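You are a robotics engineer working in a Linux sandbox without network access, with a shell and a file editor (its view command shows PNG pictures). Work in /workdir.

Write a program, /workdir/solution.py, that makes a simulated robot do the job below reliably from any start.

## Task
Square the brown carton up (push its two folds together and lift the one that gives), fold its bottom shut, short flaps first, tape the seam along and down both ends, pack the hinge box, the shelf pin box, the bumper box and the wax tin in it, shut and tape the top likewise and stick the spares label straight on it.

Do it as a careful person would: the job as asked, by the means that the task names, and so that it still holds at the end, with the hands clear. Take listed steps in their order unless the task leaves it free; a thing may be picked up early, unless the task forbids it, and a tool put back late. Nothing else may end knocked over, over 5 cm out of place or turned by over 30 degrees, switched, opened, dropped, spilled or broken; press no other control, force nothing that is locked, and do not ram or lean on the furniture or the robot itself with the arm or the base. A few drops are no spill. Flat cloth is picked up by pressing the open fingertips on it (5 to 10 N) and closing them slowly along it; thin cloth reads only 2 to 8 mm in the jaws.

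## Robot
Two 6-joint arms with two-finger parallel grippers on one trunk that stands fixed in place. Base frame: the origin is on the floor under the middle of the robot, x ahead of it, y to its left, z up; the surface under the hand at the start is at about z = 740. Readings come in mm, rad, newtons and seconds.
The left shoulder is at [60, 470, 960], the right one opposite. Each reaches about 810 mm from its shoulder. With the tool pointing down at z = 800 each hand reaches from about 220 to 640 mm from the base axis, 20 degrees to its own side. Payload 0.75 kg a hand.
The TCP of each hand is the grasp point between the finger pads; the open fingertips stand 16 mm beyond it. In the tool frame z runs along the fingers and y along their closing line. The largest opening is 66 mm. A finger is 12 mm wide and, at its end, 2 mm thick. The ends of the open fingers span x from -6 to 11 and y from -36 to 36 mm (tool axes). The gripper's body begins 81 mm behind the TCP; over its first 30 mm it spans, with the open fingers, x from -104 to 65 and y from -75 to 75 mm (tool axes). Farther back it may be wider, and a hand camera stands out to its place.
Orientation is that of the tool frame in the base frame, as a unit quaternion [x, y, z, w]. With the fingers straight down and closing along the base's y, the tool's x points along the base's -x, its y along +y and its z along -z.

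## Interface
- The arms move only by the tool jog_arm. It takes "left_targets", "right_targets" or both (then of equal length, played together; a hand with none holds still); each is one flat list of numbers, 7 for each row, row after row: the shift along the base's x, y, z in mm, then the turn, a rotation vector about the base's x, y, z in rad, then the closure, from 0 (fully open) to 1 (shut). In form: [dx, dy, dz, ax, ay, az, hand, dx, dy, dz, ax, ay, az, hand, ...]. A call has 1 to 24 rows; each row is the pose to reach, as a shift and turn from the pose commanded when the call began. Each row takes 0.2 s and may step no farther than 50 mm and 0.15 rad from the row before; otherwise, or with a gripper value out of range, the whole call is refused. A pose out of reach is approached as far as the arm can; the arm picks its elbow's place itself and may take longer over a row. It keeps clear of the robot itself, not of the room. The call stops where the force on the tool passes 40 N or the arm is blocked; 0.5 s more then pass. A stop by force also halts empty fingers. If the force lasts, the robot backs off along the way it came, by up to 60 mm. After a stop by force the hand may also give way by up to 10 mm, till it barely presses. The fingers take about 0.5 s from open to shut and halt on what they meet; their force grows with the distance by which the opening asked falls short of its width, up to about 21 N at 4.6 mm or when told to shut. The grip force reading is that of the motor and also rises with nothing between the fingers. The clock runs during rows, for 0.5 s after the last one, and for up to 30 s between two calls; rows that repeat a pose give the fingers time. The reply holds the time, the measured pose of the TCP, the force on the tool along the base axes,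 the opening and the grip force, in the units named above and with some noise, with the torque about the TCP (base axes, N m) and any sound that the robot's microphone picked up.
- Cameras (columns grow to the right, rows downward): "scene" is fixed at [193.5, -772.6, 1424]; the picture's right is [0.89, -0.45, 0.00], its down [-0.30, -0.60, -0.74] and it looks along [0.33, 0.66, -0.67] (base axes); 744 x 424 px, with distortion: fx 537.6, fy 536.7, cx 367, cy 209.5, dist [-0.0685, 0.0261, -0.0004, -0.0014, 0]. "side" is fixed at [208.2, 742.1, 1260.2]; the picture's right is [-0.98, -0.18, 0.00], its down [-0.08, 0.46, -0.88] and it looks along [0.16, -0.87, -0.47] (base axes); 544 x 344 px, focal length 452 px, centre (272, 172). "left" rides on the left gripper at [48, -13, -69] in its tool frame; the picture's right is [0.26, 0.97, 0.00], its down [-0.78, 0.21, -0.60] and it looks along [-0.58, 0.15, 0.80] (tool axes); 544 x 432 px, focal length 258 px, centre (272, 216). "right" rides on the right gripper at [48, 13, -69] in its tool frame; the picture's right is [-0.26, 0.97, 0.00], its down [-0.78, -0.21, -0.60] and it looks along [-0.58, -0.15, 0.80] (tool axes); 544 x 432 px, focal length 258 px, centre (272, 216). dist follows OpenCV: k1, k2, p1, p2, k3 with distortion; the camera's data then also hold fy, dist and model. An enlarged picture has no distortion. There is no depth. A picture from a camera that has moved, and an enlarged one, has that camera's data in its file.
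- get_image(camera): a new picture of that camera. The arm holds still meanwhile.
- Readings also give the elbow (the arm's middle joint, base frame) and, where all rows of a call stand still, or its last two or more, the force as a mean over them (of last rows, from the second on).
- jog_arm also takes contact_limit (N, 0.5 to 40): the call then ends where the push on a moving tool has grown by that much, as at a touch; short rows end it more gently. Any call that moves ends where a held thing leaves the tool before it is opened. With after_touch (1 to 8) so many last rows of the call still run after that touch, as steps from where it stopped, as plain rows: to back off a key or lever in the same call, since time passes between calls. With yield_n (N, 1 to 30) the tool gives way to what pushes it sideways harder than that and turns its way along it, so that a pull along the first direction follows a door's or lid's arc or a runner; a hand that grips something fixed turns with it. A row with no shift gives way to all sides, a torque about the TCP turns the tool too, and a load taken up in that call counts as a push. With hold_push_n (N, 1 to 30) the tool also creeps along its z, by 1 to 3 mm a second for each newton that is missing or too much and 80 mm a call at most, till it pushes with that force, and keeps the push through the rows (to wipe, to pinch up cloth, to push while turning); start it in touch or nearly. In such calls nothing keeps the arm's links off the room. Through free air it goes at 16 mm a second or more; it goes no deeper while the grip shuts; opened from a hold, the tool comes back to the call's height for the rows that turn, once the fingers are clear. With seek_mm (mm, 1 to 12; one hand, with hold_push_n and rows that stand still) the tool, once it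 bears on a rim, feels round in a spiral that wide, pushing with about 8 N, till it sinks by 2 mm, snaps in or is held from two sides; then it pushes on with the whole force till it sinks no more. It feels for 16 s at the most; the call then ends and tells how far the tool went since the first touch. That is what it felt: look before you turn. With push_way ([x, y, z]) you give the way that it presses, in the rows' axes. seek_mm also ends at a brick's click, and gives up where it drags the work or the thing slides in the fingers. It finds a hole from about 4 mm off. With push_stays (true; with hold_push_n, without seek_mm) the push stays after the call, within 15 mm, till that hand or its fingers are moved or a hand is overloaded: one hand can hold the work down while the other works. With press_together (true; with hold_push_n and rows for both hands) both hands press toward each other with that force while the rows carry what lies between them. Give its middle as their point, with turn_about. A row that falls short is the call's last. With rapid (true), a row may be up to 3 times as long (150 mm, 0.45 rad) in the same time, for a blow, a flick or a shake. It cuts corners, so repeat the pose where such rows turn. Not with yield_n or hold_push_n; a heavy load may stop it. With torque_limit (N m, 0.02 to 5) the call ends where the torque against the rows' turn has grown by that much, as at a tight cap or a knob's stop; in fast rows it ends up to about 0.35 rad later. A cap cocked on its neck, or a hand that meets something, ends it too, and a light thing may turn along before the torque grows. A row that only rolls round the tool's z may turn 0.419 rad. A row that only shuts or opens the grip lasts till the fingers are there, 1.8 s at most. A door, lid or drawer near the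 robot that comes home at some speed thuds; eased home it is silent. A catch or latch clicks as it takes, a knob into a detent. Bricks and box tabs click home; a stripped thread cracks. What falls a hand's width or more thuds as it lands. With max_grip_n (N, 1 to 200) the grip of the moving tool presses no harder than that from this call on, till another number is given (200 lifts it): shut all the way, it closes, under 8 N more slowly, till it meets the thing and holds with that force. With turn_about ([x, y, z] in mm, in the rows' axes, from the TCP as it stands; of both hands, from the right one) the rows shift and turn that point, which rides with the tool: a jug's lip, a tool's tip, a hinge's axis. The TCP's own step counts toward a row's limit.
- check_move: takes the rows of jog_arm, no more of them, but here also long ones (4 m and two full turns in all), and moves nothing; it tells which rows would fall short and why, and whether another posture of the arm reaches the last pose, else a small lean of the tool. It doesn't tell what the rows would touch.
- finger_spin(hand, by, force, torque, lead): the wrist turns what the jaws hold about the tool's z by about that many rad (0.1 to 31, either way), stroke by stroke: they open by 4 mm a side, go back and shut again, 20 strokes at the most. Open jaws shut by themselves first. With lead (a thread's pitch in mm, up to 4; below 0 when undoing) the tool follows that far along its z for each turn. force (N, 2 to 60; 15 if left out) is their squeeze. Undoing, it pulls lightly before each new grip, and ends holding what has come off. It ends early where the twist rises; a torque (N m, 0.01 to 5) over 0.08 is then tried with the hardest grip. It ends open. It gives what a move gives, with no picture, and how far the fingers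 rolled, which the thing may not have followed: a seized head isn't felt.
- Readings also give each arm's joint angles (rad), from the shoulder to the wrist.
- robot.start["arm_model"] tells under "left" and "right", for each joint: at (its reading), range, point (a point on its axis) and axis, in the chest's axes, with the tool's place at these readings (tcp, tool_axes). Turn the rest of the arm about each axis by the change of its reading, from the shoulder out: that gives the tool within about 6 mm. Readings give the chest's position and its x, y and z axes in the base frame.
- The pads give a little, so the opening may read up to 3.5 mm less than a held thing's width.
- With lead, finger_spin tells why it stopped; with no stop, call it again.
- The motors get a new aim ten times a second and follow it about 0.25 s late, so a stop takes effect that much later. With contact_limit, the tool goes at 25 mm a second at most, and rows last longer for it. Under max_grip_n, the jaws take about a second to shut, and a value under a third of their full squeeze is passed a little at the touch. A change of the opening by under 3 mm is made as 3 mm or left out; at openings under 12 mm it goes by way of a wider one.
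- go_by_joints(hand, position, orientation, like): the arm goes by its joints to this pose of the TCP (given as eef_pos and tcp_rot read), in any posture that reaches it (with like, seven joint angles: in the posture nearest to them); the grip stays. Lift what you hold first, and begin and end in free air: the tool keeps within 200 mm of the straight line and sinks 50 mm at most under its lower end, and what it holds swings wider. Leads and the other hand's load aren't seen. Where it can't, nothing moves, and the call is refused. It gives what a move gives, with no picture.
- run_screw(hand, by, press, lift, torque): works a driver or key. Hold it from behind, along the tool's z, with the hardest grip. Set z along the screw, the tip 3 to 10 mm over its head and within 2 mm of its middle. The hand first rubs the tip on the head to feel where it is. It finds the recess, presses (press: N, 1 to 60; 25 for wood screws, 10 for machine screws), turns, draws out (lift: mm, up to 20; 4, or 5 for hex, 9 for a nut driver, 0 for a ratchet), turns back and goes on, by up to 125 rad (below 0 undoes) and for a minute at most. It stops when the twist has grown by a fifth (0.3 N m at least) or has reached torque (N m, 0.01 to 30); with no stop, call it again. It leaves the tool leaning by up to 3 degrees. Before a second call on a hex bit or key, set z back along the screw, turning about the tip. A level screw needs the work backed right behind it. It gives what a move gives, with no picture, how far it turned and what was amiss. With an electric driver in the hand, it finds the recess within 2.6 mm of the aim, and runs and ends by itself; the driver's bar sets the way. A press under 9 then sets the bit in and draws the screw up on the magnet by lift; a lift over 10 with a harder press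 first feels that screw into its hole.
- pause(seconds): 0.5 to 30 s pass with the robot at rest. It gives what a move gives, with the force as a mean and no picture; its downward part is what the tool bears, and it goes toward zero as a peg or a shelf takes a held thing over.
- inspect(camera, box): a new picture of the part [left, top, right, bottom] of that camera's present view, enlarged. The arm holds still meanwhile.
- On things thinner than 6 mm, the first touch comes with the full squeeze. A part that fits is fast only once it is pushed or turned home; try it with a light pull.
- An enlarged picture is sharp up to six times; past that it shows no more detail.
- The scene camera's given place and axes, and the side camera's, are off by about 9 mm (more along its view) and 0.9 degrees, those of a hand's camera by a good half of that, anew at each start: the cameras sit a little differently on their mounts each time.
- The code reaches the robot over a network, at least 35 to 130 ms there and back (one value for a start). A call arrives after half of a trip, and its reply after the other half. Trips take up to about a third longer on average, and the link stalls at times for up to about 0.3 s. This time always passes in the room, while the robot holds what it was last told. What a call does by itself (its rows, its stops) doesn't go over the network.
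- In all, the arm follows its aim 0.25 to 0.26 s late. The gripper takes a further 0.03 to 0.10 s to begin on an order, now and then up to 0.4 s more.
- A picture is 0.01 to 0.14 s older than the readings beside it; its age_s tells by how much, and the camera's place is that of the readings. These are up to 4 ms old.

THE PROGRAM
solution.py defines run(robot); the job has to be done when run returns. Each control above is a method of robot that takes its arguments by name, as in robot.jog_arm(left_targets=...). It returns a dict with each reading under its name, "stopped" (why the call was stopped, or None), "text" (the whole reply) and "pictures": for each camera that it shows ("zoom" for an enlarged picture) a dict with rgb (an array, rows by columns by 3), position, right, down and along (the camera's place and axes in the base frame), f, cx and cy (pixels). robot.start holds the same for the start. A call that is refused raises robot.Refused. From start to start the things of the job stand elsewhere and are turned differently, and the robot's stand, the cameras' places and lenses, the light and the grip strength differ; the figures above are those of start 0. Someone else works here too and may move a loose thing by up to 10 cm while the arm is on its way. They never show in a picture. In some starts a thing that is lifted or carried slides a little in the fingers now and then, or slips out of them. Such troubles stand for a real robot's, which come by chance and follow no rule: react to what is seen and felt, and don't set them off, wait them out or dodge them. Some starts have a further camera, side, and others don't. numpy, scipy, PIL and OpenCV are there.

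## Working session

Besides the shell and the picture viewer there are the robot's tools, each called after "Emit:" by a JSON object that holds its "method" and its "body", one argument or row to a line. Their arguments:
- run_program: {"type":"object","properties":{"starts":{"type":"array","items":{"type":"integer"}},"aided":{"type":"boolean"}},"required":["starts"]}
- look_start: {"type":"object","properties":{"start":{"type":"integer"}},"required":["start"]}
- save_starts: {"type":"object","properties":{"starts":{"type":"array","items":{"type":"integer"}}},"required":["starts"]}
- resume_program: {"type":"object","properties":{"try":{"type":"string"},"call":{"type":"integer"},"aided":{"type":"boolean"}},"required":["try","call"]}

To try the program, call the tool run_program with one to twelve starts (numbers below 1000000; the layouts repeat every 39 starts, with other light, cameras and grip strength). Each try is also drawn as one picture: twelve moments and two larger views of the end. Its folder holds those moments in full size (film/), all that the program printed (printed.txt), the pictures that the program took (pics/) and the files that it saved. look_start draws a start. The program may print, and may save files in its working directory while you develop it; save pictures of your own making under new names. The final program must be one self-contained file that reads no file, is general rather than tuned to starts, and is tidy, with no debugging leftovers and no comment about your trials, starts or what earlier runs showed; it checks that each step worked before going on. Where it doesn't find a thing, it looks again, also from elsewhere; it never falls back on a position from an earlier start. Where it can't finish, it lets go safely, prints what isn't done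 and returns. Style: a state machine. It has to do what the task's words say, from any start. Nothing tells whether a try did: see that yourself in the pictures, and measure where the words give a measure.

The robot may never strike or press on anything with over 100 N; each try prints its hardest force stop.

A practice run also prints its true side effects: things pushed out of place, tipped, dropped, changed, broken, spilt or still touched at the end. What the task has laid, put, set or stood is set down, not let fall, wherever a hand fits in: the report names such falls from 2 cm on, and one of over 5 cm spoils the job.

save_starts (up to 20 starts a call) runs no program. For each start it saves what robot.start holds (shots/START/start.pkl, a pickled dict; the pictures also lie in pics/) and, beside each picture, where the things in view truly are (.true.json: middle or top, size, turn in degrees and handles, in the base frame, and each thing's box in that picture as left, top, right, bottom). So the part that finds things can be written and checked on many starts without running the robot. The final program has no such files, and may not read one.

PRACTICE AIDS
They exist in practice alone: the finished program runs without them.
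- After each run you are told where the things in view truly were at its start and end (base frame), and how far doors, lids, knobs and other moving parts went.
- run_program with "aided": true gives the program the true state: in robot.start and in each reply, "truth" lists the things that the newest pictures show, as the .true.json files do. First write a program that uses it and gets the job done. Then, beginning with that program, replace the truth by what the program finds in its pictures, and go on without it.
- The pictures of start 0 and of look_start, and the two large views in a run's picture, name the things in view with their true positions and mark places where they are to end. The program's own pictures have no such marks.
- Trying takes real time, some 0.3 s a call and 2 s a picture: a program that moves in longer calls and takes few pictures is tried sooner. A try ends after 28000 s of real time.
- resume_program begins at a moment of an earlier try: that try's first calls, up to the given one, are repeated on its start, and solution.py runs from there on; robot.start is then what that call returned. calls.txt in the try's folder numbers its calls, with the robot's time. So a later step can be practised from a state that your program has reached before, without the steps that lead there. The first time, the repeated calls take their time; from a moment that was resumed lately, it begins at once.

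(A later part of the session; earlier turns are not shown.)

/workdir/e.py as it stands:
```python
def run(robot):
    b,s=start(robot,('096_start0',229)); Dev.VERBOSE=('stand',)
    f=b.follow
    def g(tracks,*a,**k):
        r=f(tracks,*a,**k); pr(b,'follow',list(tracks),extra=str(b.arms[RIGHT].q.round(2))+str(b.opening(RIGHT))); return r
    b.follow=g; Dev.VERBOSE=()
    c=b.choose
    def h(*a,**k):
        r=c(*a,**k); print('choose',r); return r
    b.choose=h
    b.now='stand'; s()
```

```bash
cd /workdir && wc -l src/*.py dev.py e.py dry.py && cat src/a_core.py
```

```text
   367 src/a_core.py
   274 src/b_vision.py
   286 src/c_world.py
   124 src/d_worker.py
   217 src/e_prepare.py
   300 src/f_erect.py
   128 src/g_close.py
   127 src/h_tape.py
   101 src/i_pack.py
    79 src/j_label.py
    30 src/z_job.py
   134 dev.py
    11 e.py
    85 dry.py
  2263 total
import copy
import itertools
from collections import Counter, namedtuple

import cv2
import numpy as np
from scipy.spatial.transform import Rotation

LEFT, RIGHT = "left", "right"
HANDS = (LEFT, RIGHT)
SIDE = {LEFT: 1, RIGHT: -1}
TABLE = 740.0


class Failure(Exception):
    """A step did not work."""


# ------------------------------------------------------------------ geometry

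def vec(*values):
    return np.array(values, float)


EX, EY, EZ = np.eye(3)
ZERO = np.zeros(3)
DOWN = np.diag([-1.0, 1.0, -1.0])


def unit(v):
    return np.asarray(v, float) / np.linalg.norm(v)


def turn(rotvec):
    return cv2.Rodrigues(np.asarray(rotvec, float))[0]


def turn_of(matrix):
    return Rotation.from_matrix(matrix).as_rotvec()


def rx(degrees):
    return turn(EX * np.radians(degrees))


def ry(degrees):
    return turn(EY * np.radians(degrees))


def rz(degrees):
    return turn(EZ * np.radians(degrees))


def frame(z, y):
    """Axes with this z and a y as near as can be to the given one."""
    z = unit(z)
    y = unit(y - z * np.dot(y, z))
    return np.column_stack([np.cross(y, z), y, z])


def heading(v):
    return np.degrees(np.arctan2(v[1], v[0]))


def wrap(angle, period=2 * np.pi):
    return (angle + period / 2) % period - period / 2


def blend(a, b, k):
    """The pose at the share k of the way from pose a to pose b."""
    return a[0] + k * (b[0] - a[0]), turn(k * turn_of(b[1] @ a[1].T)) @ a[1]


def apart(a, b):
    """Distance and angle between two poses."""
    return np.linalg.norm(a[0] - b[0]), np.arccos(np.clip((np.trace(a[1].T @ b[1]) - 1) / 2, -1, 1))


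def dense(way):
    """A way of poses with more poses in between."""
    poses = way[:1]
    for a, b in zip(way, way[1:]):
        distance, angle = apart(a, b)
        poses += [blend(a, b, k) for k in np.linspace(0, 1, 2 + int(max(distance / 35, angle / 0.25)))[1:]]
    return poses


def shifted(pose, shift):
    return pose[0] + shift, pose[1]


def lean(back, degrees):
    """Tool axes that lean from upright toward a level direction, with the camera underneath."""
    return frame(-EZ - np.tan(np.radians(degrees)) * back, np.cross(back, EZ))


def tip_at(point, R, x=10.0, y=0.0):
    """The pose with these axes that brings a point of the fingertips' plane to a place."""
    return point - R @ vec(x, y, 16), R


def eye(target, distance, azimuth, tilt, roll=0):
    """The pose from which a hand's camera sees a target from this side, past the fingertips."""
    sight = lean(rz(azimuth) @ EX, tilt) @ rz(roll)
    R = sight @ ry(22)
    return target - distance * sight[:, 2] - R @ vec(48, 0, -69), R


def held(pose, hold):
    """Where the hand is if a thing has this pose; hold is the hand's pose in the thing's frame."""
    return pose[0] + pose[1] @ hold[0], pose[1] @ hold[1]


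def closure(opening):
    return float(np.clip(1 - opening / 66, 0, 1))


def inverse(pose):
    return -pose[1].T @ pose[0], pose[1].T


# ---------------------------------------------------------------------- arms

class Arm:
    """Kinematics, calibration and servo model of one arm.

    Joint vectors are motor readings. The robot's rows refer to the nominal
    chain; `pose` and `solve` refer to the calibrated one."""

    UPPER, FORE, HAND = np.hypot(60, 300), 300.0, 199.7
    LIMITS = np.array([[-3.05, -1.81, 0.55, -3.05, -1.83, -3.05], [3.05, 1.22, 3.0, 3.05, 2.19, 3.05]])
    STIFFNESS = vec(65, 400, 400, 70, 120, 50)
    SAG = vec(0, 0.0023, 0.0023, 0.013, 0.009, 0.006)
    STICTION = vec(0.004, 0.009, 0.007, 0.004, 0.002, 0.004)
    TOOL = np.array([[0.0, 0, 1], [0, 1, 0], [-1, 0, 0]])

    def __init__(self, hand):
        self.hand = hand
        self.sense = -SIDE[hand]
        self.shoulder = vec(60, 470 * SIDE[hand], 960)
        self.errors = np.zeros(18)  # joint offsets, base shift and tilt, camera shift and tilt
        self.q = self.command = self.goal = None
        self.slip = np.zeros(6)
        self.grip = 0.0
        self.load = ZERO
        self.carried = np.zeros((0, 3))  # points on what the hand holds
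        self.table_tone = None

    @property
    def aim(self):
        return self.pose(self.goal)

    def chain(self, q):
        """Nominal TCP, tool axes, and each joint's point and axis."""
        s = self.sense
        points, axes, at, R = [], [], self.shoulder, np.eye(3)
        links = ((s * EZ, q[0], ZERO), (EY, q[1], vec(60, 0, 300)), (EY, q[2] - np.pi / 2, self.FORE * EX),
                 (s * EX, q[3], ZERO), (EY, q[4], ZERO), (s * EX, q[5], self.HAND * EX))
        for axis, angle, link in links:
            points.append(at)
            axes.append(R @ axis)
            R = R @ turn(axis * angle)
            at = at + R @ link
        return at, R @ self.TOOL, np.array(points), np.array(axes)

    def pose(self, q=None, errors=None):
        e = self.errors if errors is None else errors
        p, R = self.chain((self.q if q is None else q) + e[:6])[:2]
        tilt = turn(e[9:12])
        return self.shoulder + e[6:9] + tilt @ (p - self.shoulder), tilt @ R

    def solutions(self, p, R):
        """The two wrist postures for a pose; none if it is out of reach."""
        tilt = turn(self.errors[9:12])
        R = tilt.T @ R
        w = tilt.T @ (p - self.shoulder - self.errors[6:9]) - R[:, 2] * self.HAND
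        cos_elbow = (w @ w - self.UPPER ** 2 - self.FORE ** 2) / (2 * self.UPPER * self.FORE)
        if abs(cos_elbow) > 1:
            return []
        elbow, bend, waist = np.arccos(cos_elbow), np.arctan2(60, 300), np.arctan2(w[1], w[0])
        lift = (np.arctan2(np.hypot(w[0], w[1]), w[2]) - bend
                - np.arctan2(self.FORE * np.sin(elbow), self.UPPER + self.FORE * np.cos(elbow)))
        M = (turn(EZ * waist) @ turn(EY * (lift + elbow + bend - np.pi / 2))).T @ R @ self.TOOL.T
        s = self.sense
        return [wrap(vec(s * waist, lift, elbow + bend, s * np.arctan2(k * M[1, 0], -k * M[2, 0]),
                         k * np.arccos(np.clip(M[0, 0], -1, 1)), s * np.arctan2(k * M[0, 1], k * M[0, 2]))
                     - self.errors[:6]) for k in (1, -1)]

    def track(self, poses, q):
        """Joint angles along poses, going on from q without a jump; None if out of reach."""
        out = []
        for p, R in poses:
            options = [q + wrap(s - q) for s in self.solutions(p, R)]
            if not options:
                return None
            q = min(options, key=lambda s: np.abs(s - q).sum())
            out.append(q)
        return np.array(out)

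    def margin(self, Q):
        """How far a joint track stays from the joint limits and from the straight wrist."""
        if Q is None:
            return -9.0
        Q = np.atleast_2d(Q)
        return min((Q - self.LIMITS[0]).min(), (self.LIMITS[1] - Q).min(), np.abs(Q[:, 4]).min() - 0.1)

    def between(self, postures):
        """A joint track through postures, in steps that fit into a row each."""
        track = [postures[0]]
        for a, b in zip(postures, postures[1:]):
            poses = [self.chain(q)[:2] for q in np.linspace(a, b, 7)]
            rows = max(6 * max(d / 42, angle / 0.135) for d, angle in map(apart, poses, poses[1:]))
            track += list(np.linspace(a, b, int(max(rows, np.abs(b - a).max() / 0.2)) + 2)[1:])
        return np.array(track)

    def lead(self, q, force=ZERO):
        """How far the command must run ahead of q against gravity and friction, and to exert a force."""
        p, R, points, axes = self.chain(q)
        elbow, wrist = points[2], points[3]
        masses = ((0.8, (self.shoulder + elbow) / 2, 2), (0.9, (elbow + wrist) / 2, 3), (0.3, wrist, 3),
                  (0.75, p + R @ vec(-15, 0, -110), 6))
        weight = sum(9.81e-3 * m * np.cross(axes, c - points)[:, 2] * (np.arange(6) < n) for m, c, n in masses)
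        push = np.cross(axes, p - points) @ (force + self.load) / 1000
        return self.SAG * weight + self.STICTION * self.slip + push / self.STIFFNESS


class Rig:
    """The robot in the calibrated frame."""

    def __init__(self, robot):
        self.robot = robot
        self.arms = {h: Arm(h) for h in HANDS}
        self.reply = None
        self.read(robot.start)
        for arm in self.arms.values():
            self.rebase(arm)

    def read(self, reply):
        if "left_joint angles" not in reply:
            return reply
        self.reply = reply
        for h, arm in self.arms.items():
            arm.q = np.delete(np.array(reply[h + "_joint angles"], float), 2)
        return reply

    @staticmethod
    def rebase(arm):
        """The hand is free: what it was told follows from where it is."""
        arm.command = arm.q + arm.lead(arm.q)
        arm.goal = arm.q

    def pose(self, hand):
        return self.arms[hand].pose()

    def force(self, hand):
        return np.array(self.reply[hand + "_wrist_force"], float)

    def opening(self, hand):
        return self.reply[hand + "_opening"]

    def play(self, commands, **options):
        """Send joint commands, equally many for each hand; returns why the robot stopped, if it did."""
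        poses = {h: [self.arms[h].chain(q)[:2] for q in [self.arms[h].command, *Q]] for h, Q in commands.items()}
        limit = 2.9 if options.get("rapid") else 0.97
        rows = {h: [] for h in commands}
        for i in range(len(next(iter(commands.values())))):
            gaps = [apart(P[i], P[i + 1]) for P in poses.values()]
            n = max(1, int(np.ceil(max(max(d / 50, a / 0.15) for d, a in gaps) / limit)))
            for h, P in poses.items():
                rows[h] += [blend(P[i], P[i + 1], k / n) for k in range(1, n + 1)]
        origin = {h: P[0] for h, P in poses.items()}
        for first in range(0, len(next(iter(rows.values()))), 24):
            targets = {}
            for h, P in rows.items():
                p0, R0 = origin[h]
                part = P[first:first + 24]
                targets[h + "_targets"] = [float(x) for p, R in part
                                           for x in (*(p - p0), *turn_of(R @ R0.T), self.arms[h].grip)]
                origin[h] = part[-1]
            stopped = self.read(self.robot.jog_arm(**targets, **options))["stopped"]
            if stopped:
                for h in commands:
                    self.arms[h].command = self.arms[h].goal = self.arms[h].q
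                return stopped
        for h, Q in commands.items():
            self.arms[h].command = Q[-1]
        return None

    def follow(self, tracks, forces=None, free=True, rest=1, **options):
        """Run joint tracks. forces: what each hand is to exert, one vector or one for each point of its track."""
        commands = {}
        for h, Q in tracks.items():
            arm = self.arms[h]
            F = np.broadcast_to((forces or {}).get(h, ZERO), (len(Q), 3))
            last, out = arm.goal if forces and h in forces else arm.q, []
            for q, f in zip(Q, F):
                arm.slip, last = np.clip(arm.slip + (q - last) / 0.002, -1, 1), q
                out.append(q + arm.lead(q, f))
            commands[h] = out + out[-1:] * rest
        stopped = self.play(commands, **options)
        for h, Q in tracks.items():
            if not stopped:
                if free and not forces:
                    self.rebase(self.arms[h])
                self.arms[h].goal = Q[-1]
        return stopped

    def move(self, ways, step=35.0, forces=None, **options):
        """Move in straight lines through waypoints (pose lists of equal length), the hands in step.

        forces: for each hand one vector, or one for the start and one for each waypoint."""
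        ways = {h: [self.arms[h].aim, *way] for h, way in ways.items()}
        shares = []
        for i in range(len(next(iter(ways.values()))) - 1):
            gaps = [apart(way[i], way[i + 1]) for way in ways.values()]
            n = max(1, int(np.ceil(max(max(d / step, a / min(0.13, step / 150)) for d, a in gaps))))
            shares += [(i, k / n) for k in range(1, n + 1)]
        tracks, pushes = {}, {}
        for h, way in ways.items():
            arm = self.arms[h]
            tracks[h] = arm.track([blend(way[i], way[i + 1], k) for i, k in shares], arm.q)
            if tracks[h] is None or (tracks[h] < arm.LIMITS[0] - 0.02).any() or (tracks[h] > arm.LIMITS[1] + 0.02).any():
                raise Failure(f"the {h} arm cannot reach {np.round(way[-1][0])}")
            if forces and h in forces:
                F = np.broadcast_to(forces[h], (len(way), 3))
                pushes[h] = np.array([F[i] + k * (F[i + 1] - F[i]) for i, k in shares])
        return self.follow(tracks, pushes, **options)

    def place(self, goals, within=2.0, tries=2, **options):
        """Bring free hands to poses and correct what is left."""
        for _ in range(tries + 1):
            stopped = self.move({h: [goal] for h, goal in goals.items()}, **options)
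            gaps = {h: apart(self.pose(h), goal) for h, goal in goals.items()}
            goals = {h: goal for h, goal in goals.items() if gaps[h][0] > within or gaps[h][1] > within / 100}
            if stopped or not goals:
                return stopped
        return None

    def sweep(self, routes):
        """Go by the joints through postures, which is for free air only; a straight wrist is passed in one quick row."""
        for _ in range(3):
            for h, arm in ((h, self.arms[h]) for h in routes):
                route = [arm.q, *routes[h]]
                while flips := [i for i in range(1, len(route)) if route[i - 1][4] * route[i][4] < 0]:
                    before, after = route[flips[0] - 1:flips[0] + 1]
                    near = before + (after - before) * before[4] / (before[4] - after[4])
                    near[4] = 0.21 * np.sign(before[4])
                    self.interpolate({h: [*route[1:flips[0]], near]})
                    self.follow({h: [arm.q - 2 * near[4] * np.eye(6)[4]]}, rapid=True)
                    route = [after, *route[flips[0]:]]
                routes[h] = route[1:]
            self.interpolate(routes)
            routes = {h: route[-1:] for h, route in routes.items() if np.abs(self.arms[h].q - route[-1]).max() > 0.25}
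            if not routes:
                return
        raise Failure("an arm did not get to its posture")

    def interpolate(self, routes):
        tracks = {h: self.arms[h].between([self.arms[h].q, *route])[1:] for h, route in routes.items()}
        rows = max(map(len, tracks.values()))
        if self.follow({h: Q[np.minimum(np.arange(rows), len(Q) - 1)] for h, Q in tracks.items()}):
            raise Failure("an arm was stopped on its way")

    def grip(self, closures, **options):
        for h, closure in closures.items():
            self.arms[h].grip = closure
        return self.play({h: [self.arms[h].command] * 2 for h in closures}, **options)
```

```bash
cd /workdir && cat src/c_world.py
```

```text
# --------------------------------------------------------------------- world

class Box(namedtuple("Box", "centre axes half")):
    SIGNS = corners((-1, 1), (-1, 1), (-1, 1))

    @classmethod
    def spanning(cls, *spans):
        low, high = np.array(spans, float).T
        return cls((low + high) / 2, np.eye(3), (high - low) / 2)

    def moved(self, p, R):
        return Box(p + R @ self.centre, R @ self.axes, self.half)

    def points(self, pitch=None):
        """The corners, or points all over the faces."""
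        signs = self.SIGNS
        if pitch:
            signs = corners(*[np.linspace(-1, 1, 2 + int(2 * h / pitch)) for h in self.half])
            signs = signs[np.abs(signs).max(1) == 1]
        return self.centre + (signs * self.half) @ self.axes.T


def distances(points, boxes):
    """How far each point is from the nearest box, up to 80 mm; below zero inside one."""
    nearest = np.full(points.shape[:-1], 80.0)
    cloud = points.reshape(-1, 3)
    low, high = cloud.min(0) - 80, cloud.max(0) + 80
    for box in boxes:
        extent = np.abs(box.axes) @ box.half
        if (box.centre + extent < low).any() or (box.centre - extent > high).any():
            continue
        out = np.abs((points - box.centre) @ box.axes) - box.half
        nearest = np.minimum(nearest, np.linalg.norm(np.maximum(out, 0), axis=-1) + np.minimum(out.max(-1), 0))
    return nearest


TRUNK = Box.spanning((-200, 184), (-560, 560), (0, 833))
TOP = Box.spanning((100, 1000), (-1200, 600), (0, TABLE))
HAND_BODY = np.vstack([Box.spanning(*spans).points(22) for spans in (
    ((-35, 35), (-75, 75), (-97, -72)), ((38, 64), (-34, 34), (-94, -68)),
    ((-115, -40), (-21, 21), (-132, -88)), ((-38, 38), (-38, 38), (-180, -97)))])


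def finger_points(opening):
    """Points on the fingers, in the tool frame."""
    return np.array([(x, side * (opening / 2 + y), z) for side in (1, -1) for z in np.linspace(16, -60, 7)
                     for x in (-3 - 0.36 * (16 - z), 10 + 0.16 * (16 - z)) for y in (0, 3 + 0.36 * (16 - z))])


class Table:
    """The outline of the table top."""

    def __init__(self, views):
        grid = level_grid(np.arange(188, 900, 4.0), np.arange(-900, 620, 4.0), TABLE)
        votes = sum(view.from_above(np.maximum(view.evidence(("table",)), 0), grid) for view in views)
        mask = cv2.morphologyEx((votes > 0.9).astype(np.uint8), cv2.MORPH_OPEN, np.ones((5, 5)))
        _, labels, stats, _ = cv2.connectedComponentsWithStats(mask)
        cells = grid[(mask > 0) & (stats[labels, cv2.CC_STAT_AREA] > 400)]
        if len(cells) < 3000:
            raise Failure("the table was not found")
        self.outline = cv2.convexHull(cells[:, :2].astype(np.float32))[:, 0].astype(float)
        self.top = np.insert(self.outline, 2, TABLE, axis=1)
        self.front = np.arange(188, 400.0)[np.argmax(self.inside(corners(np.arange(188, 400), (-150,))) > 0)]

    def inside(self, points):
        """How far points lie inside the outline."""
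        sides = np.roll(self.outline, -1, 0) - self.outline
        normals = sides[:, ::-1] * (-1, 1) / np.linalg.norm(sides, axis=1, keepdims=True)
        return (points[..., :2] @ normals.T - (self.outline * normals).sum(1)).min(-1)


class Thing:
    """A rigid thing that stands on the table: what shows of it in which colours, and the room it takes."""

    def __init__(self, name, solids, colours, bulk, yaws, area):
        self.name, self.solids, self.colours, self.bulk, self.yaws = name, solids, colours, bulk, yaws
        self.area = np.array(area, float).T
        self.place, self.foot = None, TABLE

    def pose(self, place=None):
        x, y, yaw = self.place if place is None else place
        return vec(x, y, self.foot), rz(yaw)

    def boxes(self, place=None):
        return [box.moved(*self.pose(place)) for box in self.bulk]

    def shape(self, x, y, yaw):
        return placed(self.solids, x, y, yaw, self.foot)

    def refit(self, views, starts=None):
        """Take the place over that these views show near the known one, if they show the thing well."""
        place, quality = fit(views, self.shape, self.colours, starts or [self.place], (5, 5, 6 * (len(self.yaws) > 1)))
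        if quality > 0.45:
            self.place = place
        return quality > 0.45

    def search(self, views, table, near=None):
        """Find the thing anywhere in its part of the table, or so near to where it was."""
        low, high = (self.place[:2] - near, self.place[:2] + near) if near else self.area

        def region(points):
            return (table.inside(points) > 0) & ((points >= low) & (points <= high)).all(-1)

        self.foot = TABLE
        return self.refit(views, likely_places(views, self.solids, self.colours, self.yaws, region))


class Good(Thing):
    """One of the things to pack; its long side is its x."""

    def __init__(self, name, colour, length, width, height, is_round=False):
        self.size, self.is_round = vec(length, width, height), is_round
        box = Box(EZ * height / 2, np.eye(3), self.size / 2 - vec(2, 2, 0) * is_round)
        solid = drum(0, 0, width / 2, (0, height)) if is_round else box.points()
        super().__init__(name, [solid], ((colour,), ("white",)), [box], [0] if is_round else range(0, 180, 15),
                         ((180, 720), (-330, 600)))


class Feeder(Thing):
    """The block from which the label stands out toward the robot."""

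    def __init__(self):
        super().__init__("label feeder", [corners((-59, 59), (-60, 60), (0, 73))], (("dark",), ("white",)),
                         [Box.spanning((-59, 59), (-60, 60), (0, 75))], range(-45, 46, 15), ((440, 760), (-160, 320)))


class Label(Thing):
    """The label. Its x points away from the end by which it is taken."""

    HEIGHT = 75.0  # on the feeder

    def __init__(self):
        super().__init__("label", [corners((-57, 57), (-38, 38), (self.HEIGHT,))], (("white",), ("dark",)), [],
                         range(-45, 46, 15), ((400, 760), (-160, 320)))
        self.hold = None  # the pose of the holding hand in its frame
        self.stuck = False


class Flat(Thing):
    """The carton before it is squared up; its two folds lie at the ends of its y."""

    def __init__(self):
        wedge = np.vstack([corners((-135, 135), (204,), (0, 7)), corners((-135, 135), (35, -204), (3, 13.5))])
        super().__init__("flat carton", [wedge], (("card",), ("dark",)), [Box.spanning((-137, 137), (-206, 206), (0, 14))],
                         range(-54, 55, 6), ((260, 660), (-520, 60)))


class Gun(Thing):
    """The tape gun. It lies on its side, with its x from the handle to the roller."""

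    HANDLE = corners((-149, -23.5), (-28.5, -7.5), (14, 44))
    ROLL = (37.5, 9)
    GRIP, ROLLER, NOSE = vec(-52, -18, 26), vec(141.5, -50.5, 29), vec(153.5, -50.5, 0)
    HOLD = vec(-58, -18, 17, 49)

    def __init__(self):
        bulk = [Box.spanning((-153, -20), (-30, -7), (0, 46)), Box.spanning((-30, 154), (-63, -10), (0, 58)),
                *(Box(vec(*self.ROLL, 29), rz(a), vec(54, 22, 29)) for a in range(0, 180, 45))]
        super().__init__("tape gun", [self.HANDLE, drum(*self.ROLL, 36.5, (54,))], (("red",), ()), bulk,
                         range(-40, 61, 10), ((260, 660), (-780, -280)))
        self.home = None
        self.hold = None  # while it is held: where the jaws are on it, and how far it has swung down in them

    def hand(self, hold=None):
        """The pose of the holding hand in the gun's frame."""
        *point, swing = self.hold if hold is None else hold
        return vec(*point), ry(-swing) @ rz(180) @ DOWN

    def refit_hold(self, view):
        """Take over how the gun sits in the jaws from the holding hand's view; False if it is not there."""
        handle, both = view.evidence(("red",), ("dark",)), view.evidence(("red", "tape"), ("dark", "card"))
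        roll = drum(*self.ROLL, 54, (5, 53))

        def shape(hold):
            p, R = held(view.arm.pose(view.q), inverse(self.hand(hold)))
            return [p + points @ R.T for points in (self.HANDLE, roll)]

        def score(hold):
            return view.total(shape(hold)[:1], handle) + view.total(shape(hold), both)

        starts = [(*self.hold[:3], swing) for swing in (self.hold[3], 20, 40, 60)]
        hold = climb(score, max(starts, key=score), (4, 1, 4, 4), 6)[0]
        if view.total(shape(hold)[:1], handle) < 0.6 * view.total(shape(hold)[:1], np.abs(handle)) + 500:
            return False
        self.hold = hold
        return True


class Carton:
    """The carton as four walls and eight flaps.

    Its frame lies in the middle of the walls, y along the long ones and z toward the end that is worked on.
    Lying, that end faces the robot. Flap angles run from 0, in line with the wall, to 90, shut."""

    HALF = vec(87, 122, 50.5)  # to the middle of the board
    BOARD, FLAP, SHORT_HINGE = 3.5, 85.0, 46.0
    COLOURS = (("card",), ("dark", "tape"))
    PIECES = ([(-124, z) for z in (-41, -26, -11)] + [(y, 0) for y in range(-110, 111, 20)]
              + [(124, z) for z in (-11, -26, -41)])

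    def __init__(self):
        self.place = None
        self.lying, self.floored = True, False  # floored: the other end is shut
        self.shear = 90.0  # the angle between the walls
        self.short, self.long = np.zeros(2), np.zeros(2)  # left and right; far and near

    def pose(self, place=None, shear=None):
        x, y, yaw = self.place if place is None else place
        if self.lying:
            return vec(x, y, TABLE + 2 + 87 * np.sin(np.radians(shear or self.shear))), rz(yaw) @ ry(-90)
        return vec(x, y, TABLE + (52.5 if self.floored else 136)), rz(yaw)

    def point(self, x, y, z):
        p, R = self.pose()
        return p + R @ vec(x, y, z)

    def boxes(self, place=None, shear=None, long=None):
        across = rz((shear or self.shear) - 90)[:, 0]
        upper = [*(self.long if long is None else long), *self.short]
        walls = [(s * 87 * across, s * EY, 122, 50.5) for s in (1, -1)]
        walls += [(s * 122 * EY, -s * across, 87, self.SHORT_HINGE) for s in (1, -1)]
        boxes = []
        for (middle, along, reach, hinge), angle in zip(walls, np.radians(upper)):
            out = np.cross(along, EZ)
            boxes.append(Box(middle, np.column_stack([along, EZ, out]), vec(reach + 1, 50.5, 1.75)))
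            for end, bend in ((1, angle), (-1, np.pi / 2 * self.floored)):
                way = end * np.cos(bend) * EZ - np.sin(bend) * out
                boxes.append(Box(middle + end * hinge * EZ + way * self.FLAP / 2,
                                 np.column_stack([along, way, np.cross(along, way)]), vec(reach - 2, self.FLAP / 2, 1.75)))
        pose = self.pose(place, shear)
        return [box.moved(*pose) for box in boxes]

    def taped(self, views):
        """For each piece of the tape's way, from the right wall over the seam to the left wall:
        whether it looks warmer than the card on both sides of it."""
        axes, marks = self.pose()[1], np.zeros(len(self.PIECES), bool)
        for view in views:
            warmth, shown = view.tones()[..., 0], (~view.hidden).astype(np.float32)
            for i, (y, z) in enumerate(self.PIECES):
                normal, along = (np.sign(y) * axes[:, 1], EZ) if z else (EZ, axes[:, 1])
                patch = self.point(0, y, 52.5 + z) + corners((-12, 12), (-3, 3)) @ [axes[:, 0], along]
                patches = [[patch + x * axes[:, 0]] for x in (0, -45, 45)]
                areas = [view.total(solids, shown) for solids in patches]
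                if unit(view.at - patch[0]) @ normal > 0.3 and min(areas) > 8:
                    middle, *sides = (view.total(solids, warmth * shown) / area for solids, area in zip(patches, areas))
                    marks[i] |= middle - np.mean(sides) > 0.11 and middle - max(sides) > 0.05
        return marks

    def refit(self, views, table, starts):
        """Take over the state near the known one that these views show best.

        Returns how well it accounts for all the card that they show, up to 1."""
        def shape(x, y, yaw, shear, *long):
            return [box.points() for box in self.boxes((x, y, yaw), shear, np.minimum(long, 90))]

        starts = [(*start, self.shear, *self.long) for start in starts]
        steps = (8, 8, 4, 4 * (not self.floored), *[8 * (not self.lying)] * 2)
        values = fit(views, shape, self.COLOURS, starts, steps, backdrop=table.top)[0]
        self.place, self.shear, self.long = values[:3], values[3], np.minimum(values[4:], 90)
        around = [drum(*self.place[:2], 230, (TABLE, TABLE + 200))]
        images = [view.evidence(*self.COLOURS) * view.paint([table.top]) for view in views]
        return (sum(view.total(shape(*values), image) for view, image in zip(views, images))
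                / max(sum(view.total(around, np.maximum(image, 0)) for view, image in zip(views, images)), 2000))


def level(arms, points, things):
    """Turn and shift both calibrations so that points seen on the tops of things get their known heights."""
    middle, rows, misses = vec(420, -100, TABLE), [], []
    for thing in things:
        p, R = thing.pose()
        local, solid = (points - p) @ R, thing.solids[0]
        top = np.interp(local[:, 1], (35, 204), (13.5, 7)) if isinstance(thing, Flat) else solid[:, 2].max()
        miss = top - local[:, 2]
        on = (np.abs(local[:, :2]) < solid[:, :2].max(0) - 6).all(1) & (np.abs(miss) < 8)
        for side in (local[:, 1] > 0, local[:, 1] <= 0):
            if (on & side).sum() >= 10:
                x, y = points[on & side, :2].mean(0) - middle[:2]
                rows.append((1, y, -x))
                misses.append(np.median(miss[on & side]))
    priors = np.diag([1 / 4, 1 / 0.006, 1 / 0.006])
    lift, *tilt = np.linalg.lstsq(np.vstack([*rows, priors]), [*misses, 0, 0, 0], rcond=None)[0]
    for arm in arms:
        arm.errors[6:9] += lift * EZ + np.cross([*tilt, 0], arm.shoulder - middle)
        arm.errors[9:11] += tilt
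```

```bash
cd /workdir && cat src/d_worker.py src/e_prepare.py
```

```text
# ------------------------------------------------------- moving among things

class Worker(Rig):
    """The robot with what it knows of the things around it."""

    PARK = vec(0, -0.1, 1.5, 0, 1.75, 0)

    def __init__(self, robot):
        super().__init__(robot)
        self.things = []

    def obstacles(self, *without):
        return [TRUNK, *(box for thing in self.things if thing.place is not None and thing not in without
                         for box in thing.boxes())]

    def other_arm(self, hand):
        arm = self.arms[LEFT if hand == RIGHT else RIGHT]
        return [Box.spanning((-115, 65), (-75, 75), (-240, -60)).moved(*arm.pose()),
                Box.spanning((-25, 20), (-50, 50), (-60, 16)).moved(*arm.pose())]

    def clearance(self, hand, Q, boxes, grip=None):
        """For each posture: how far the hand, its load and the forearm stay from boxes, and the hand's body from the table."""
        arm = self.arms[hand]
        local = np.vstack([arm.carried, finger_points(66 * (1 - (arm.grip if grip is None else grip))), HAND_BODY])
        hands, forearms = [], []
        for q in Q:
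            p, R = arm.pose(q)
            hands.append(p + local @ R.T)
            forearms.append(np.linspace(*arm.chain(q + arm.errors[:6])[2][2:4], 7))
        hands = np.array(hands)
        return np.min([distances(hands, boxes).min(1), distances(np.array(forearms), boxes).min(1) - 45,
                       hands[:, -len(HAND_BODY):, 2].min(1) - TABLE], axis=0)

    def rate(self, hand, way, boxes=(), grip=None, start=None):
        """The best joint track along a way, and a mark: 1 is comfortable, 0 is the limit of what can be done."""
        arm, poses = self.arms[hand], dense(way)
        best = -9.0, None
        for q in arm.solutions(*poses[0]) if start is None else [start]:
            Q = arm.track(poses, q)
            mark = min(arm.margin(Q) / 0.15, 1)
            if mark > 0 and boxes:
                mark = min(mark, self.clearance(hand, Q, boxes, grip).min() / 10)
            mark -= 0.01 * np.abs(q - arm.q).sum()
            if mark > best[0]:
                best = mark, Q
        return best

    def choose(self, options, ways_of, boxes=(), grip=None):
        """The first option that is comfortable for all hands that it gives a way, else the best; and the postures to begin in."""
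        best = -0.1, None, None
        for option in options:
            mark, postures = 1, {}
            for h, way in ways_of(option).items():
                own, Q = self.rate(h, way, boxes, grip)
                mark = min(mark, own)
                if mark <= best[0]:
                    break
                postures[h] = Q[0]
            else:
                best = mark, option, postures
            if mark > 0.85:
                break
        if best[2] is None:
            raise Failure("the hands find no way to do this step")
        return best[1:]

    def raised(self, hand, q, height):
        """A posture above this one, drawn toward the shoulder as far as the reach demands."""
        arm = self.arms[hand]
        p, R = arm.pose(q)
        for back in (0, 40, 80, 120):
            Q = arm.track(dense([(p, R), (p + height * EZ + back * unit((arm.shoulder - p) * (1, 1, 0)), R)]), q)
            if arm.margin(Q) > 0:
                return Q[-1]
        return q

    def route(self, hand, goal):
        """Postures that lead to a goal clear of everything."""
        arm, boxes = self.arms[hand], [TOP, *self.obstacles(), *self.other_arm(hand)]
        wanted = min(22, self.clearance(hand, [arm.q, goal], boxes).min() - 2)
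        best = -np.inf, None
        for up, down, via in ((0, 0, 0), (0, 80, 0), (80, 0, 0), (80, 80, 0), (0, 160, 0), (160, 0, 0), (160, 160, 0),
                              (0, 0, 1), (100, 100, 1), (240, 240, 0), (200, 200, 1)):
            route = [*[self.raised(hand, arm.q, up)] * (up > 0), *[self.PARK] * via,
                     *[self.raised(hand, goal, down)] * (down > 0), goal]
            room = self.clearance(hand, arm.between([arm.q, *route]), boxes).min()
            if room >= wanted:
                return route
            best = max(best, (room, route), key=lambda item: item[0])
        if best[0] < min(0, wanted - 5):
            raise Failure(f"the {hand} arm finds no free way")
        return best[1]

    def travel(self, goals, grip=None):
        """Bring the arms into postures through free air."""
        for h in goals:
            if grip is not None:
                self.arms[h].grip = grip
        if goals:
            self.sweep({h: self.route(h, q) for h, q in goals.items()})

    def view(self, hand):
        return View(self.arms[hand], self.robot.get_image(camera=hand)["pictures"][hand], self.opening(hand))

    def look(self, target, distance, sights):
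        """Pictures of a target; each hand takes the first of its sights (azimuth, tilt) that it can."""
        goals = {}
        for h, options in sights.items():
            options = itertools.product(options, (distance, 0.85 * distance, 1.15 * distance), (0, 180, 90, -90))
            goals |= self.choose(options, lambda o: {h: [eye(target, o[1], *o[0], o[2])]},
                                 [TOP, *self.obstacles(), *self.other_arm(h)], 0)[1]
        self.travel(goals, 0)
        return [self.view(h) for h in sights]

    def park(self, *hands):
        self.travel({h: self.PARK for h in hands if np.abs(self.arms[h].q - self.PARK).max() > 0.1})

    def heard(self, sound):
        return sum(line.count(sound) for line in self.reply["text"].splitlines() if line.startswith("heard"))

    def wait(self, seconds):
        self.read(self.robot.pause(seconds=seconds))


# ------------------------------------------------------------ getting ready

class Preparing(Worker):
    """The states that find the things and make room for the carton."""

    SURVEY = {  # postures that show the table from many sides
        LEFT: ((0.75, 0.19, 1.22, 0.4, 1.49, 0.61), (-0.1, 0.23, 2.28, 1.41, 1.31, -0.13),
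               (0.34, 0.32, 1.9, 1.64, 0.67, 1.56), (1.36, -0.31, 2.4, -0.98, 0.89, 0.16),
               (1.35, 0.79, 0.96, -0.97, 0.92, 2.54), (1, 0.91, 0.7, -0.27, 0.77, 1.64),
               (1.32, 0.79, 0.99, -0.76, 1.37, 0.74), (0.8, 0.68, 0.88, -0.1, 1.52, -0.93),
               (1.6, 0.86, 0.84, -1.1, 1.68, -2.26), (0.53, 0.13, 1.25, 0.3, 1.77, 0.52)),
        RIGHT: ((0.34, -0.04, 1.48, 0.4, 1.7, 0.28), (-0.42, 0.42, 1.91, 1.5, 1.22, 1.64),
                (0.16, -0.16, 2.52, 1.86, 0.82, 0.3), (0.66, -0.15, 2.5, 1.8, 0.48, -0.72),
                (0.64, 0.06, 2.13, 0.64, 0.36, -1.66), (1.14, 0.82, 0.76, -0.55, 1.58, 0.76),
                (1.31, 0.86, 0.92, -1.05, 1.89, -0.25), (1.28, 0.84, 0.9, -1.21, 1.63, -2.04),
                (1.03, 0.83, 0.79, -0.67, 1.3, -2.56), (-0.06, -0.06, 1.47, 0.05, 1.88, -0.06))}

    def __init__(self, robot):
        super().__init__(robot)
        self.flat, self.carton, self.feeder, self.label, self.gun = Flat(), Carton(), Feeder(), Label(), Gun()
        self.goods = [Good("hinge box", "blue", 100, 52, 40), Good("wax tin", "yellow", 54, 54, 34, True),
                      Good("shelf pin box", "red", 70, 45, 30), Good("bumper box", "green", 75, 48, 25)]
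        self.things = [self.flat, self.carton, self.feeder, self.gun, *self.goods]
        self.views, self.points, self.table = [], None, None
        self.failures = Counter()
        self.tape = np.zeros(len(Carton.PIECES), bool)
        self.silent = np.zeros(len(Carton.PIECES))  # how often the roller pressed a piece and no tape came off
        self.former = None  # the carton as it was before it was turned
        self.packed = []
        self.bench = self.station = None  # where the carton is squared up, and where it stands to be shut

    def calibrate(self):
        """Look at the table from many postures, and work the errors of the arms out."""
        self.park(*HANDS)
        change = len(self.views) * vec(0.003, -0.002, 0, 0, 0, 0.003)
        for h in HANDS:
            for q in self.SURVEY[h]:
                self.sweep({h: [vec(*q) + change]})
                self.views.append(self.view(h))
            self.sweep({h: [self.PARK]})
        self.points = calibrate(self.views)
        for h, arm in self.arms.items():
            arm.table_tone = table_tone([view for view in self.views if view.arm is arm])
        return self.survey

    def survey(self):
        self.table = Table(self.views)
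        overviews = [self.views[i] for i in (0, 9, -10, -1)]
        things = [self.flat, self.feeder, self.gun, *self.goods]
        for thing in things:
            if not (thing.search(overviews, self.table) or thing.search(self.views, self.table)):
                self.find(thing)
        level(self.arms.values(), self.points, [self.flat, self.feeder, *self.goods])
        for view in self.views:
            view.settle()
        self.table = Table(self.views)
        for thing in things:
            thing.refit(overviews)
        self.views = []
        return self.lay_out

    def find(self, thing):
        """Look for a thing all over the table, from one place after another."""
        views = []
        for i in (0, 9, 5, 6):
            for h in HANDS:
                self.park(LEFT if h == RIGHT else RIGHT)
                self.travel({h: vec(*self.SURVEY[h][i])}, 0)
                views.append(self.view(h))
            if thing.search(views, self.table):
                return
        raise Failure(f"the {thing.name} is not to be found")

    def confirm(self, thing, view):
        """Bring a thing's place up to date from a close view; False if it is no longer about where it was."""
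        before = thing.place
        if not (thing.refit([view]) or thing.search([view], self.table, near=130)):
            self.find(thing)
            return False
        return np.linalg.norm((thing.place - before)[:2]) < 20

    # Moving the goods

    def holds(self, good):
        """Poses of the hand in a good's frame, the upright ones first."""
        for pitch, roll in ((0, 0), (17, 0), (-17, 0), (30, 0), (-27, 0), (43, 0), (17, 12), (17, -12), (35, 12), (35, -12)):
            for yaw in range(0, 360, 30 if good.is_round else 180):
                R = rz(yaw) @ rx(roll) @ lean(-EX, pitch)
                lowest = (finger_points(good.size[1]) @ R.T)[:, 2].min()
                yield max(good.size[2] - 12, 5 - lowest) * EZ, R

    def approach(self, good, hold, place=None):
        grasp = held(good.pose(place), hold)
        return [shifted(grasp, 130 * unit(EZ - grasp[1][:, 2])), shifted(grasp, (good.size[2] + 8) * EZ), grasp]

    def take(self, hand, good, hold):
        """Grip a good that the hand hovers over."""
        arm, (_, above, grasp) = self.arms[hand], self.approach(good, hold)
        arm.grip = closure(good.size[1] + 18)
        self.place({hand: above}, 1.5)
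        self.place({hand: grasp}, 2.5, 1, step=15)
        self.grip({hand: 1}, max_grip_n=16)
        if not self.has(hand, good) or apart(self.pose(hand), grasp)[0] > 8:
            self.grip({hand: 0})
            self.move({hand: [above]})
            raise Failure(f"the {good.name} is not in the grip")
        arm.load, arm.carried, good.place = 1.2 * EZ, (good.bulk[0].points(25) - hold[0]) @ hold[1], None

    def has(self, hand, good):
        return -5 < self.opening(hand) - good.size[1] < 5

    def let_go(self, hand, good, place, way):
        """Open the hand on a good that stands, and draw it back along a way."""
        arm = self.arms[hand]
        arm.load, arm.carried, good.place = ZERO, arm.carried[:0], vec(*place)
        self.move({hand: [arm.aim]}, free=False)
        self.grip({hand: closure(good.size[1] + 10)}, max_grip_n=200)
        self.move({hand: way}, step=25)

    def carriage(self, good, hold, place, height):
        """The way from where a good is to a place on the table."""
        start, end = held(good.pose(), hold), held(good.pose(place), hold)
        return [start, shifted(start, height * EZ), shifted(end, height * EZ), end]

    def plan_transfer(self, hand, good, places):
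        """A hold, a place and a carrying height that bring a good to the first of these places that works."""
        arm, boxes = self.arms[hand], self.obstacles(good, self.flat)
        grip, best = closure(good.size[1] + 18), (0, None)
        for hold in self.holds(good):
            mark, Q = self.rate(hand, self.approach(good, hold), boxes, grip)
            if mark <= best[0]:
                continue
            for place in places:
                way = self.carriage(good, hold, place, 0)
                path = np.linspace(good.bulk[0].moved(*good.pose()).points(25), good.boxes(place)[0].points(25), 12)
                height = next(z for z in (12, 28, 52, 88) if z == 88 or distances(path + z * EZ, self.obstacles(good)).min() > 8)
                way = self.carriage(good, hold, place, height)
                both = min(mark, self.rate(hand, way, boxes, closure(good.size[1] + 12), Q[-1])[0])
                if both > best[0]:
                    best = both, (hold, place, height, Q[0])
                if both > min(0.8, mark - 0.1):
                    break
            if best[0] > 0.7:
                break
        return best[1]

    def transfer(self, hand, good, places):
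        """Move a good to one of these places; False if this hand cannot."""
        for _ in range(3):
            plan = self.plan_transfer(hand, good, places)
            if not plan:
                return False
            hold, place, height, q = plan
            self.make_way(hand)
            self.travel({hand: q}, 0)
            if self.confirm(good, self.view(hand)):
                break
        else:
            raise Failure(f"the {good.name} does not stay in its place")
        before, way = good.place, self.carriage(good, hold, place, height)
        self.take(hand, good, hold)
        self.move({hand: way[1:3]}, step=25)
        if not self.has(hand, good):
            self.lose(hand, good, before)
        self.place({hand: way[3]}, 2.5, 1, step=12)
        self.let_go(hand, good, place, self.approach(good, hold, place)[1::-1])
        if not good.refit([self.view(hand)]):
            self.find(good)
        return True

    def lose(self, hand, good, last_place):
        arm = self.arms[hand]
        arm.load, arm.carried, good.place = ZERO, arm.carried[:0], last_place
        self.grip({hand: 0}, max_grip_n=200)
        self.move({hand: [shifted(arm.aim, 70 * EZ)]})
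        self.find(good)
        raise Failure(f"the {good.name} slipped out of the grip")

    def make_way(self, hand):
        """Get the other hand out of the way."""
        self.park(LEFT if hand == RIGHT else RIGHT)

    def free_places(self, good, xs, ys, yaws, room=()):
        """Places on the table where a good fits with room for the fingers, the nearest first."""
        boxes, found = [*self.obstacles(good), *room], []
        reach = good.bulk[0].points(25)
        for place in corners(xs, ys, yaws):
            p, R = good.pose(place)
            if (self.table.inside(p + 0.8 * reach @ R.T).min() > 0 and distances(p + reach @ R.T, boxes).min() > 10
                    and distances(p + corners((-15, 15), (-good.size[1] / 2, good.size[1] / 2), (20,)) @ R.T, boxes).min() > 24):
                found.append(place)
        return sorted(found, key=lambda place: np.linalg.norm((place - good.place)[:2])
                      + 0.3 * abs(wrap(place[2] - good.place[2], 360)))

    def work_room(self):
        """The part of the table that the carton and the hands need."""
        fold = Box.spanning((-150, 150), (-206, 275), (0, 100))
        return [Box.spanning((0, self.station[0] + 175), (-500, 85), (TABLE, TABLE + 100)),
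                *(fold.moved(*self.flat.pose(place)) for place in (self.flat.place, self.bench))]

    def clear(self):
        """Set the goods aside that are in the way."""
        room = self.work_room()
        crowding = [good for good in self.goods if distances(good.boxes()[0].points(15), room).min() < 0]
        if not crowding:
            return self.drag
        for good in sorted(crowding, key=lambda good: -good.place[1]):
            yaws = [good.place[2]] if good.is_round else range(0, 360, 30)
            places = self.free_places(good, np.arange(220, 500, 15), np.arange(110, 440, 15), yaws, room)
            if self.transfer(LEFT, good, places[:40]):
                return self.clear
        for good in crowding:
            if self.transfer(RIGHT, good, self.free_places(good, np.arange(280, 400, 15), (0, 20, 40), range(0, 360, 30))):
                return self.clear
        raise Failure("no room is to be made for the carton")
```

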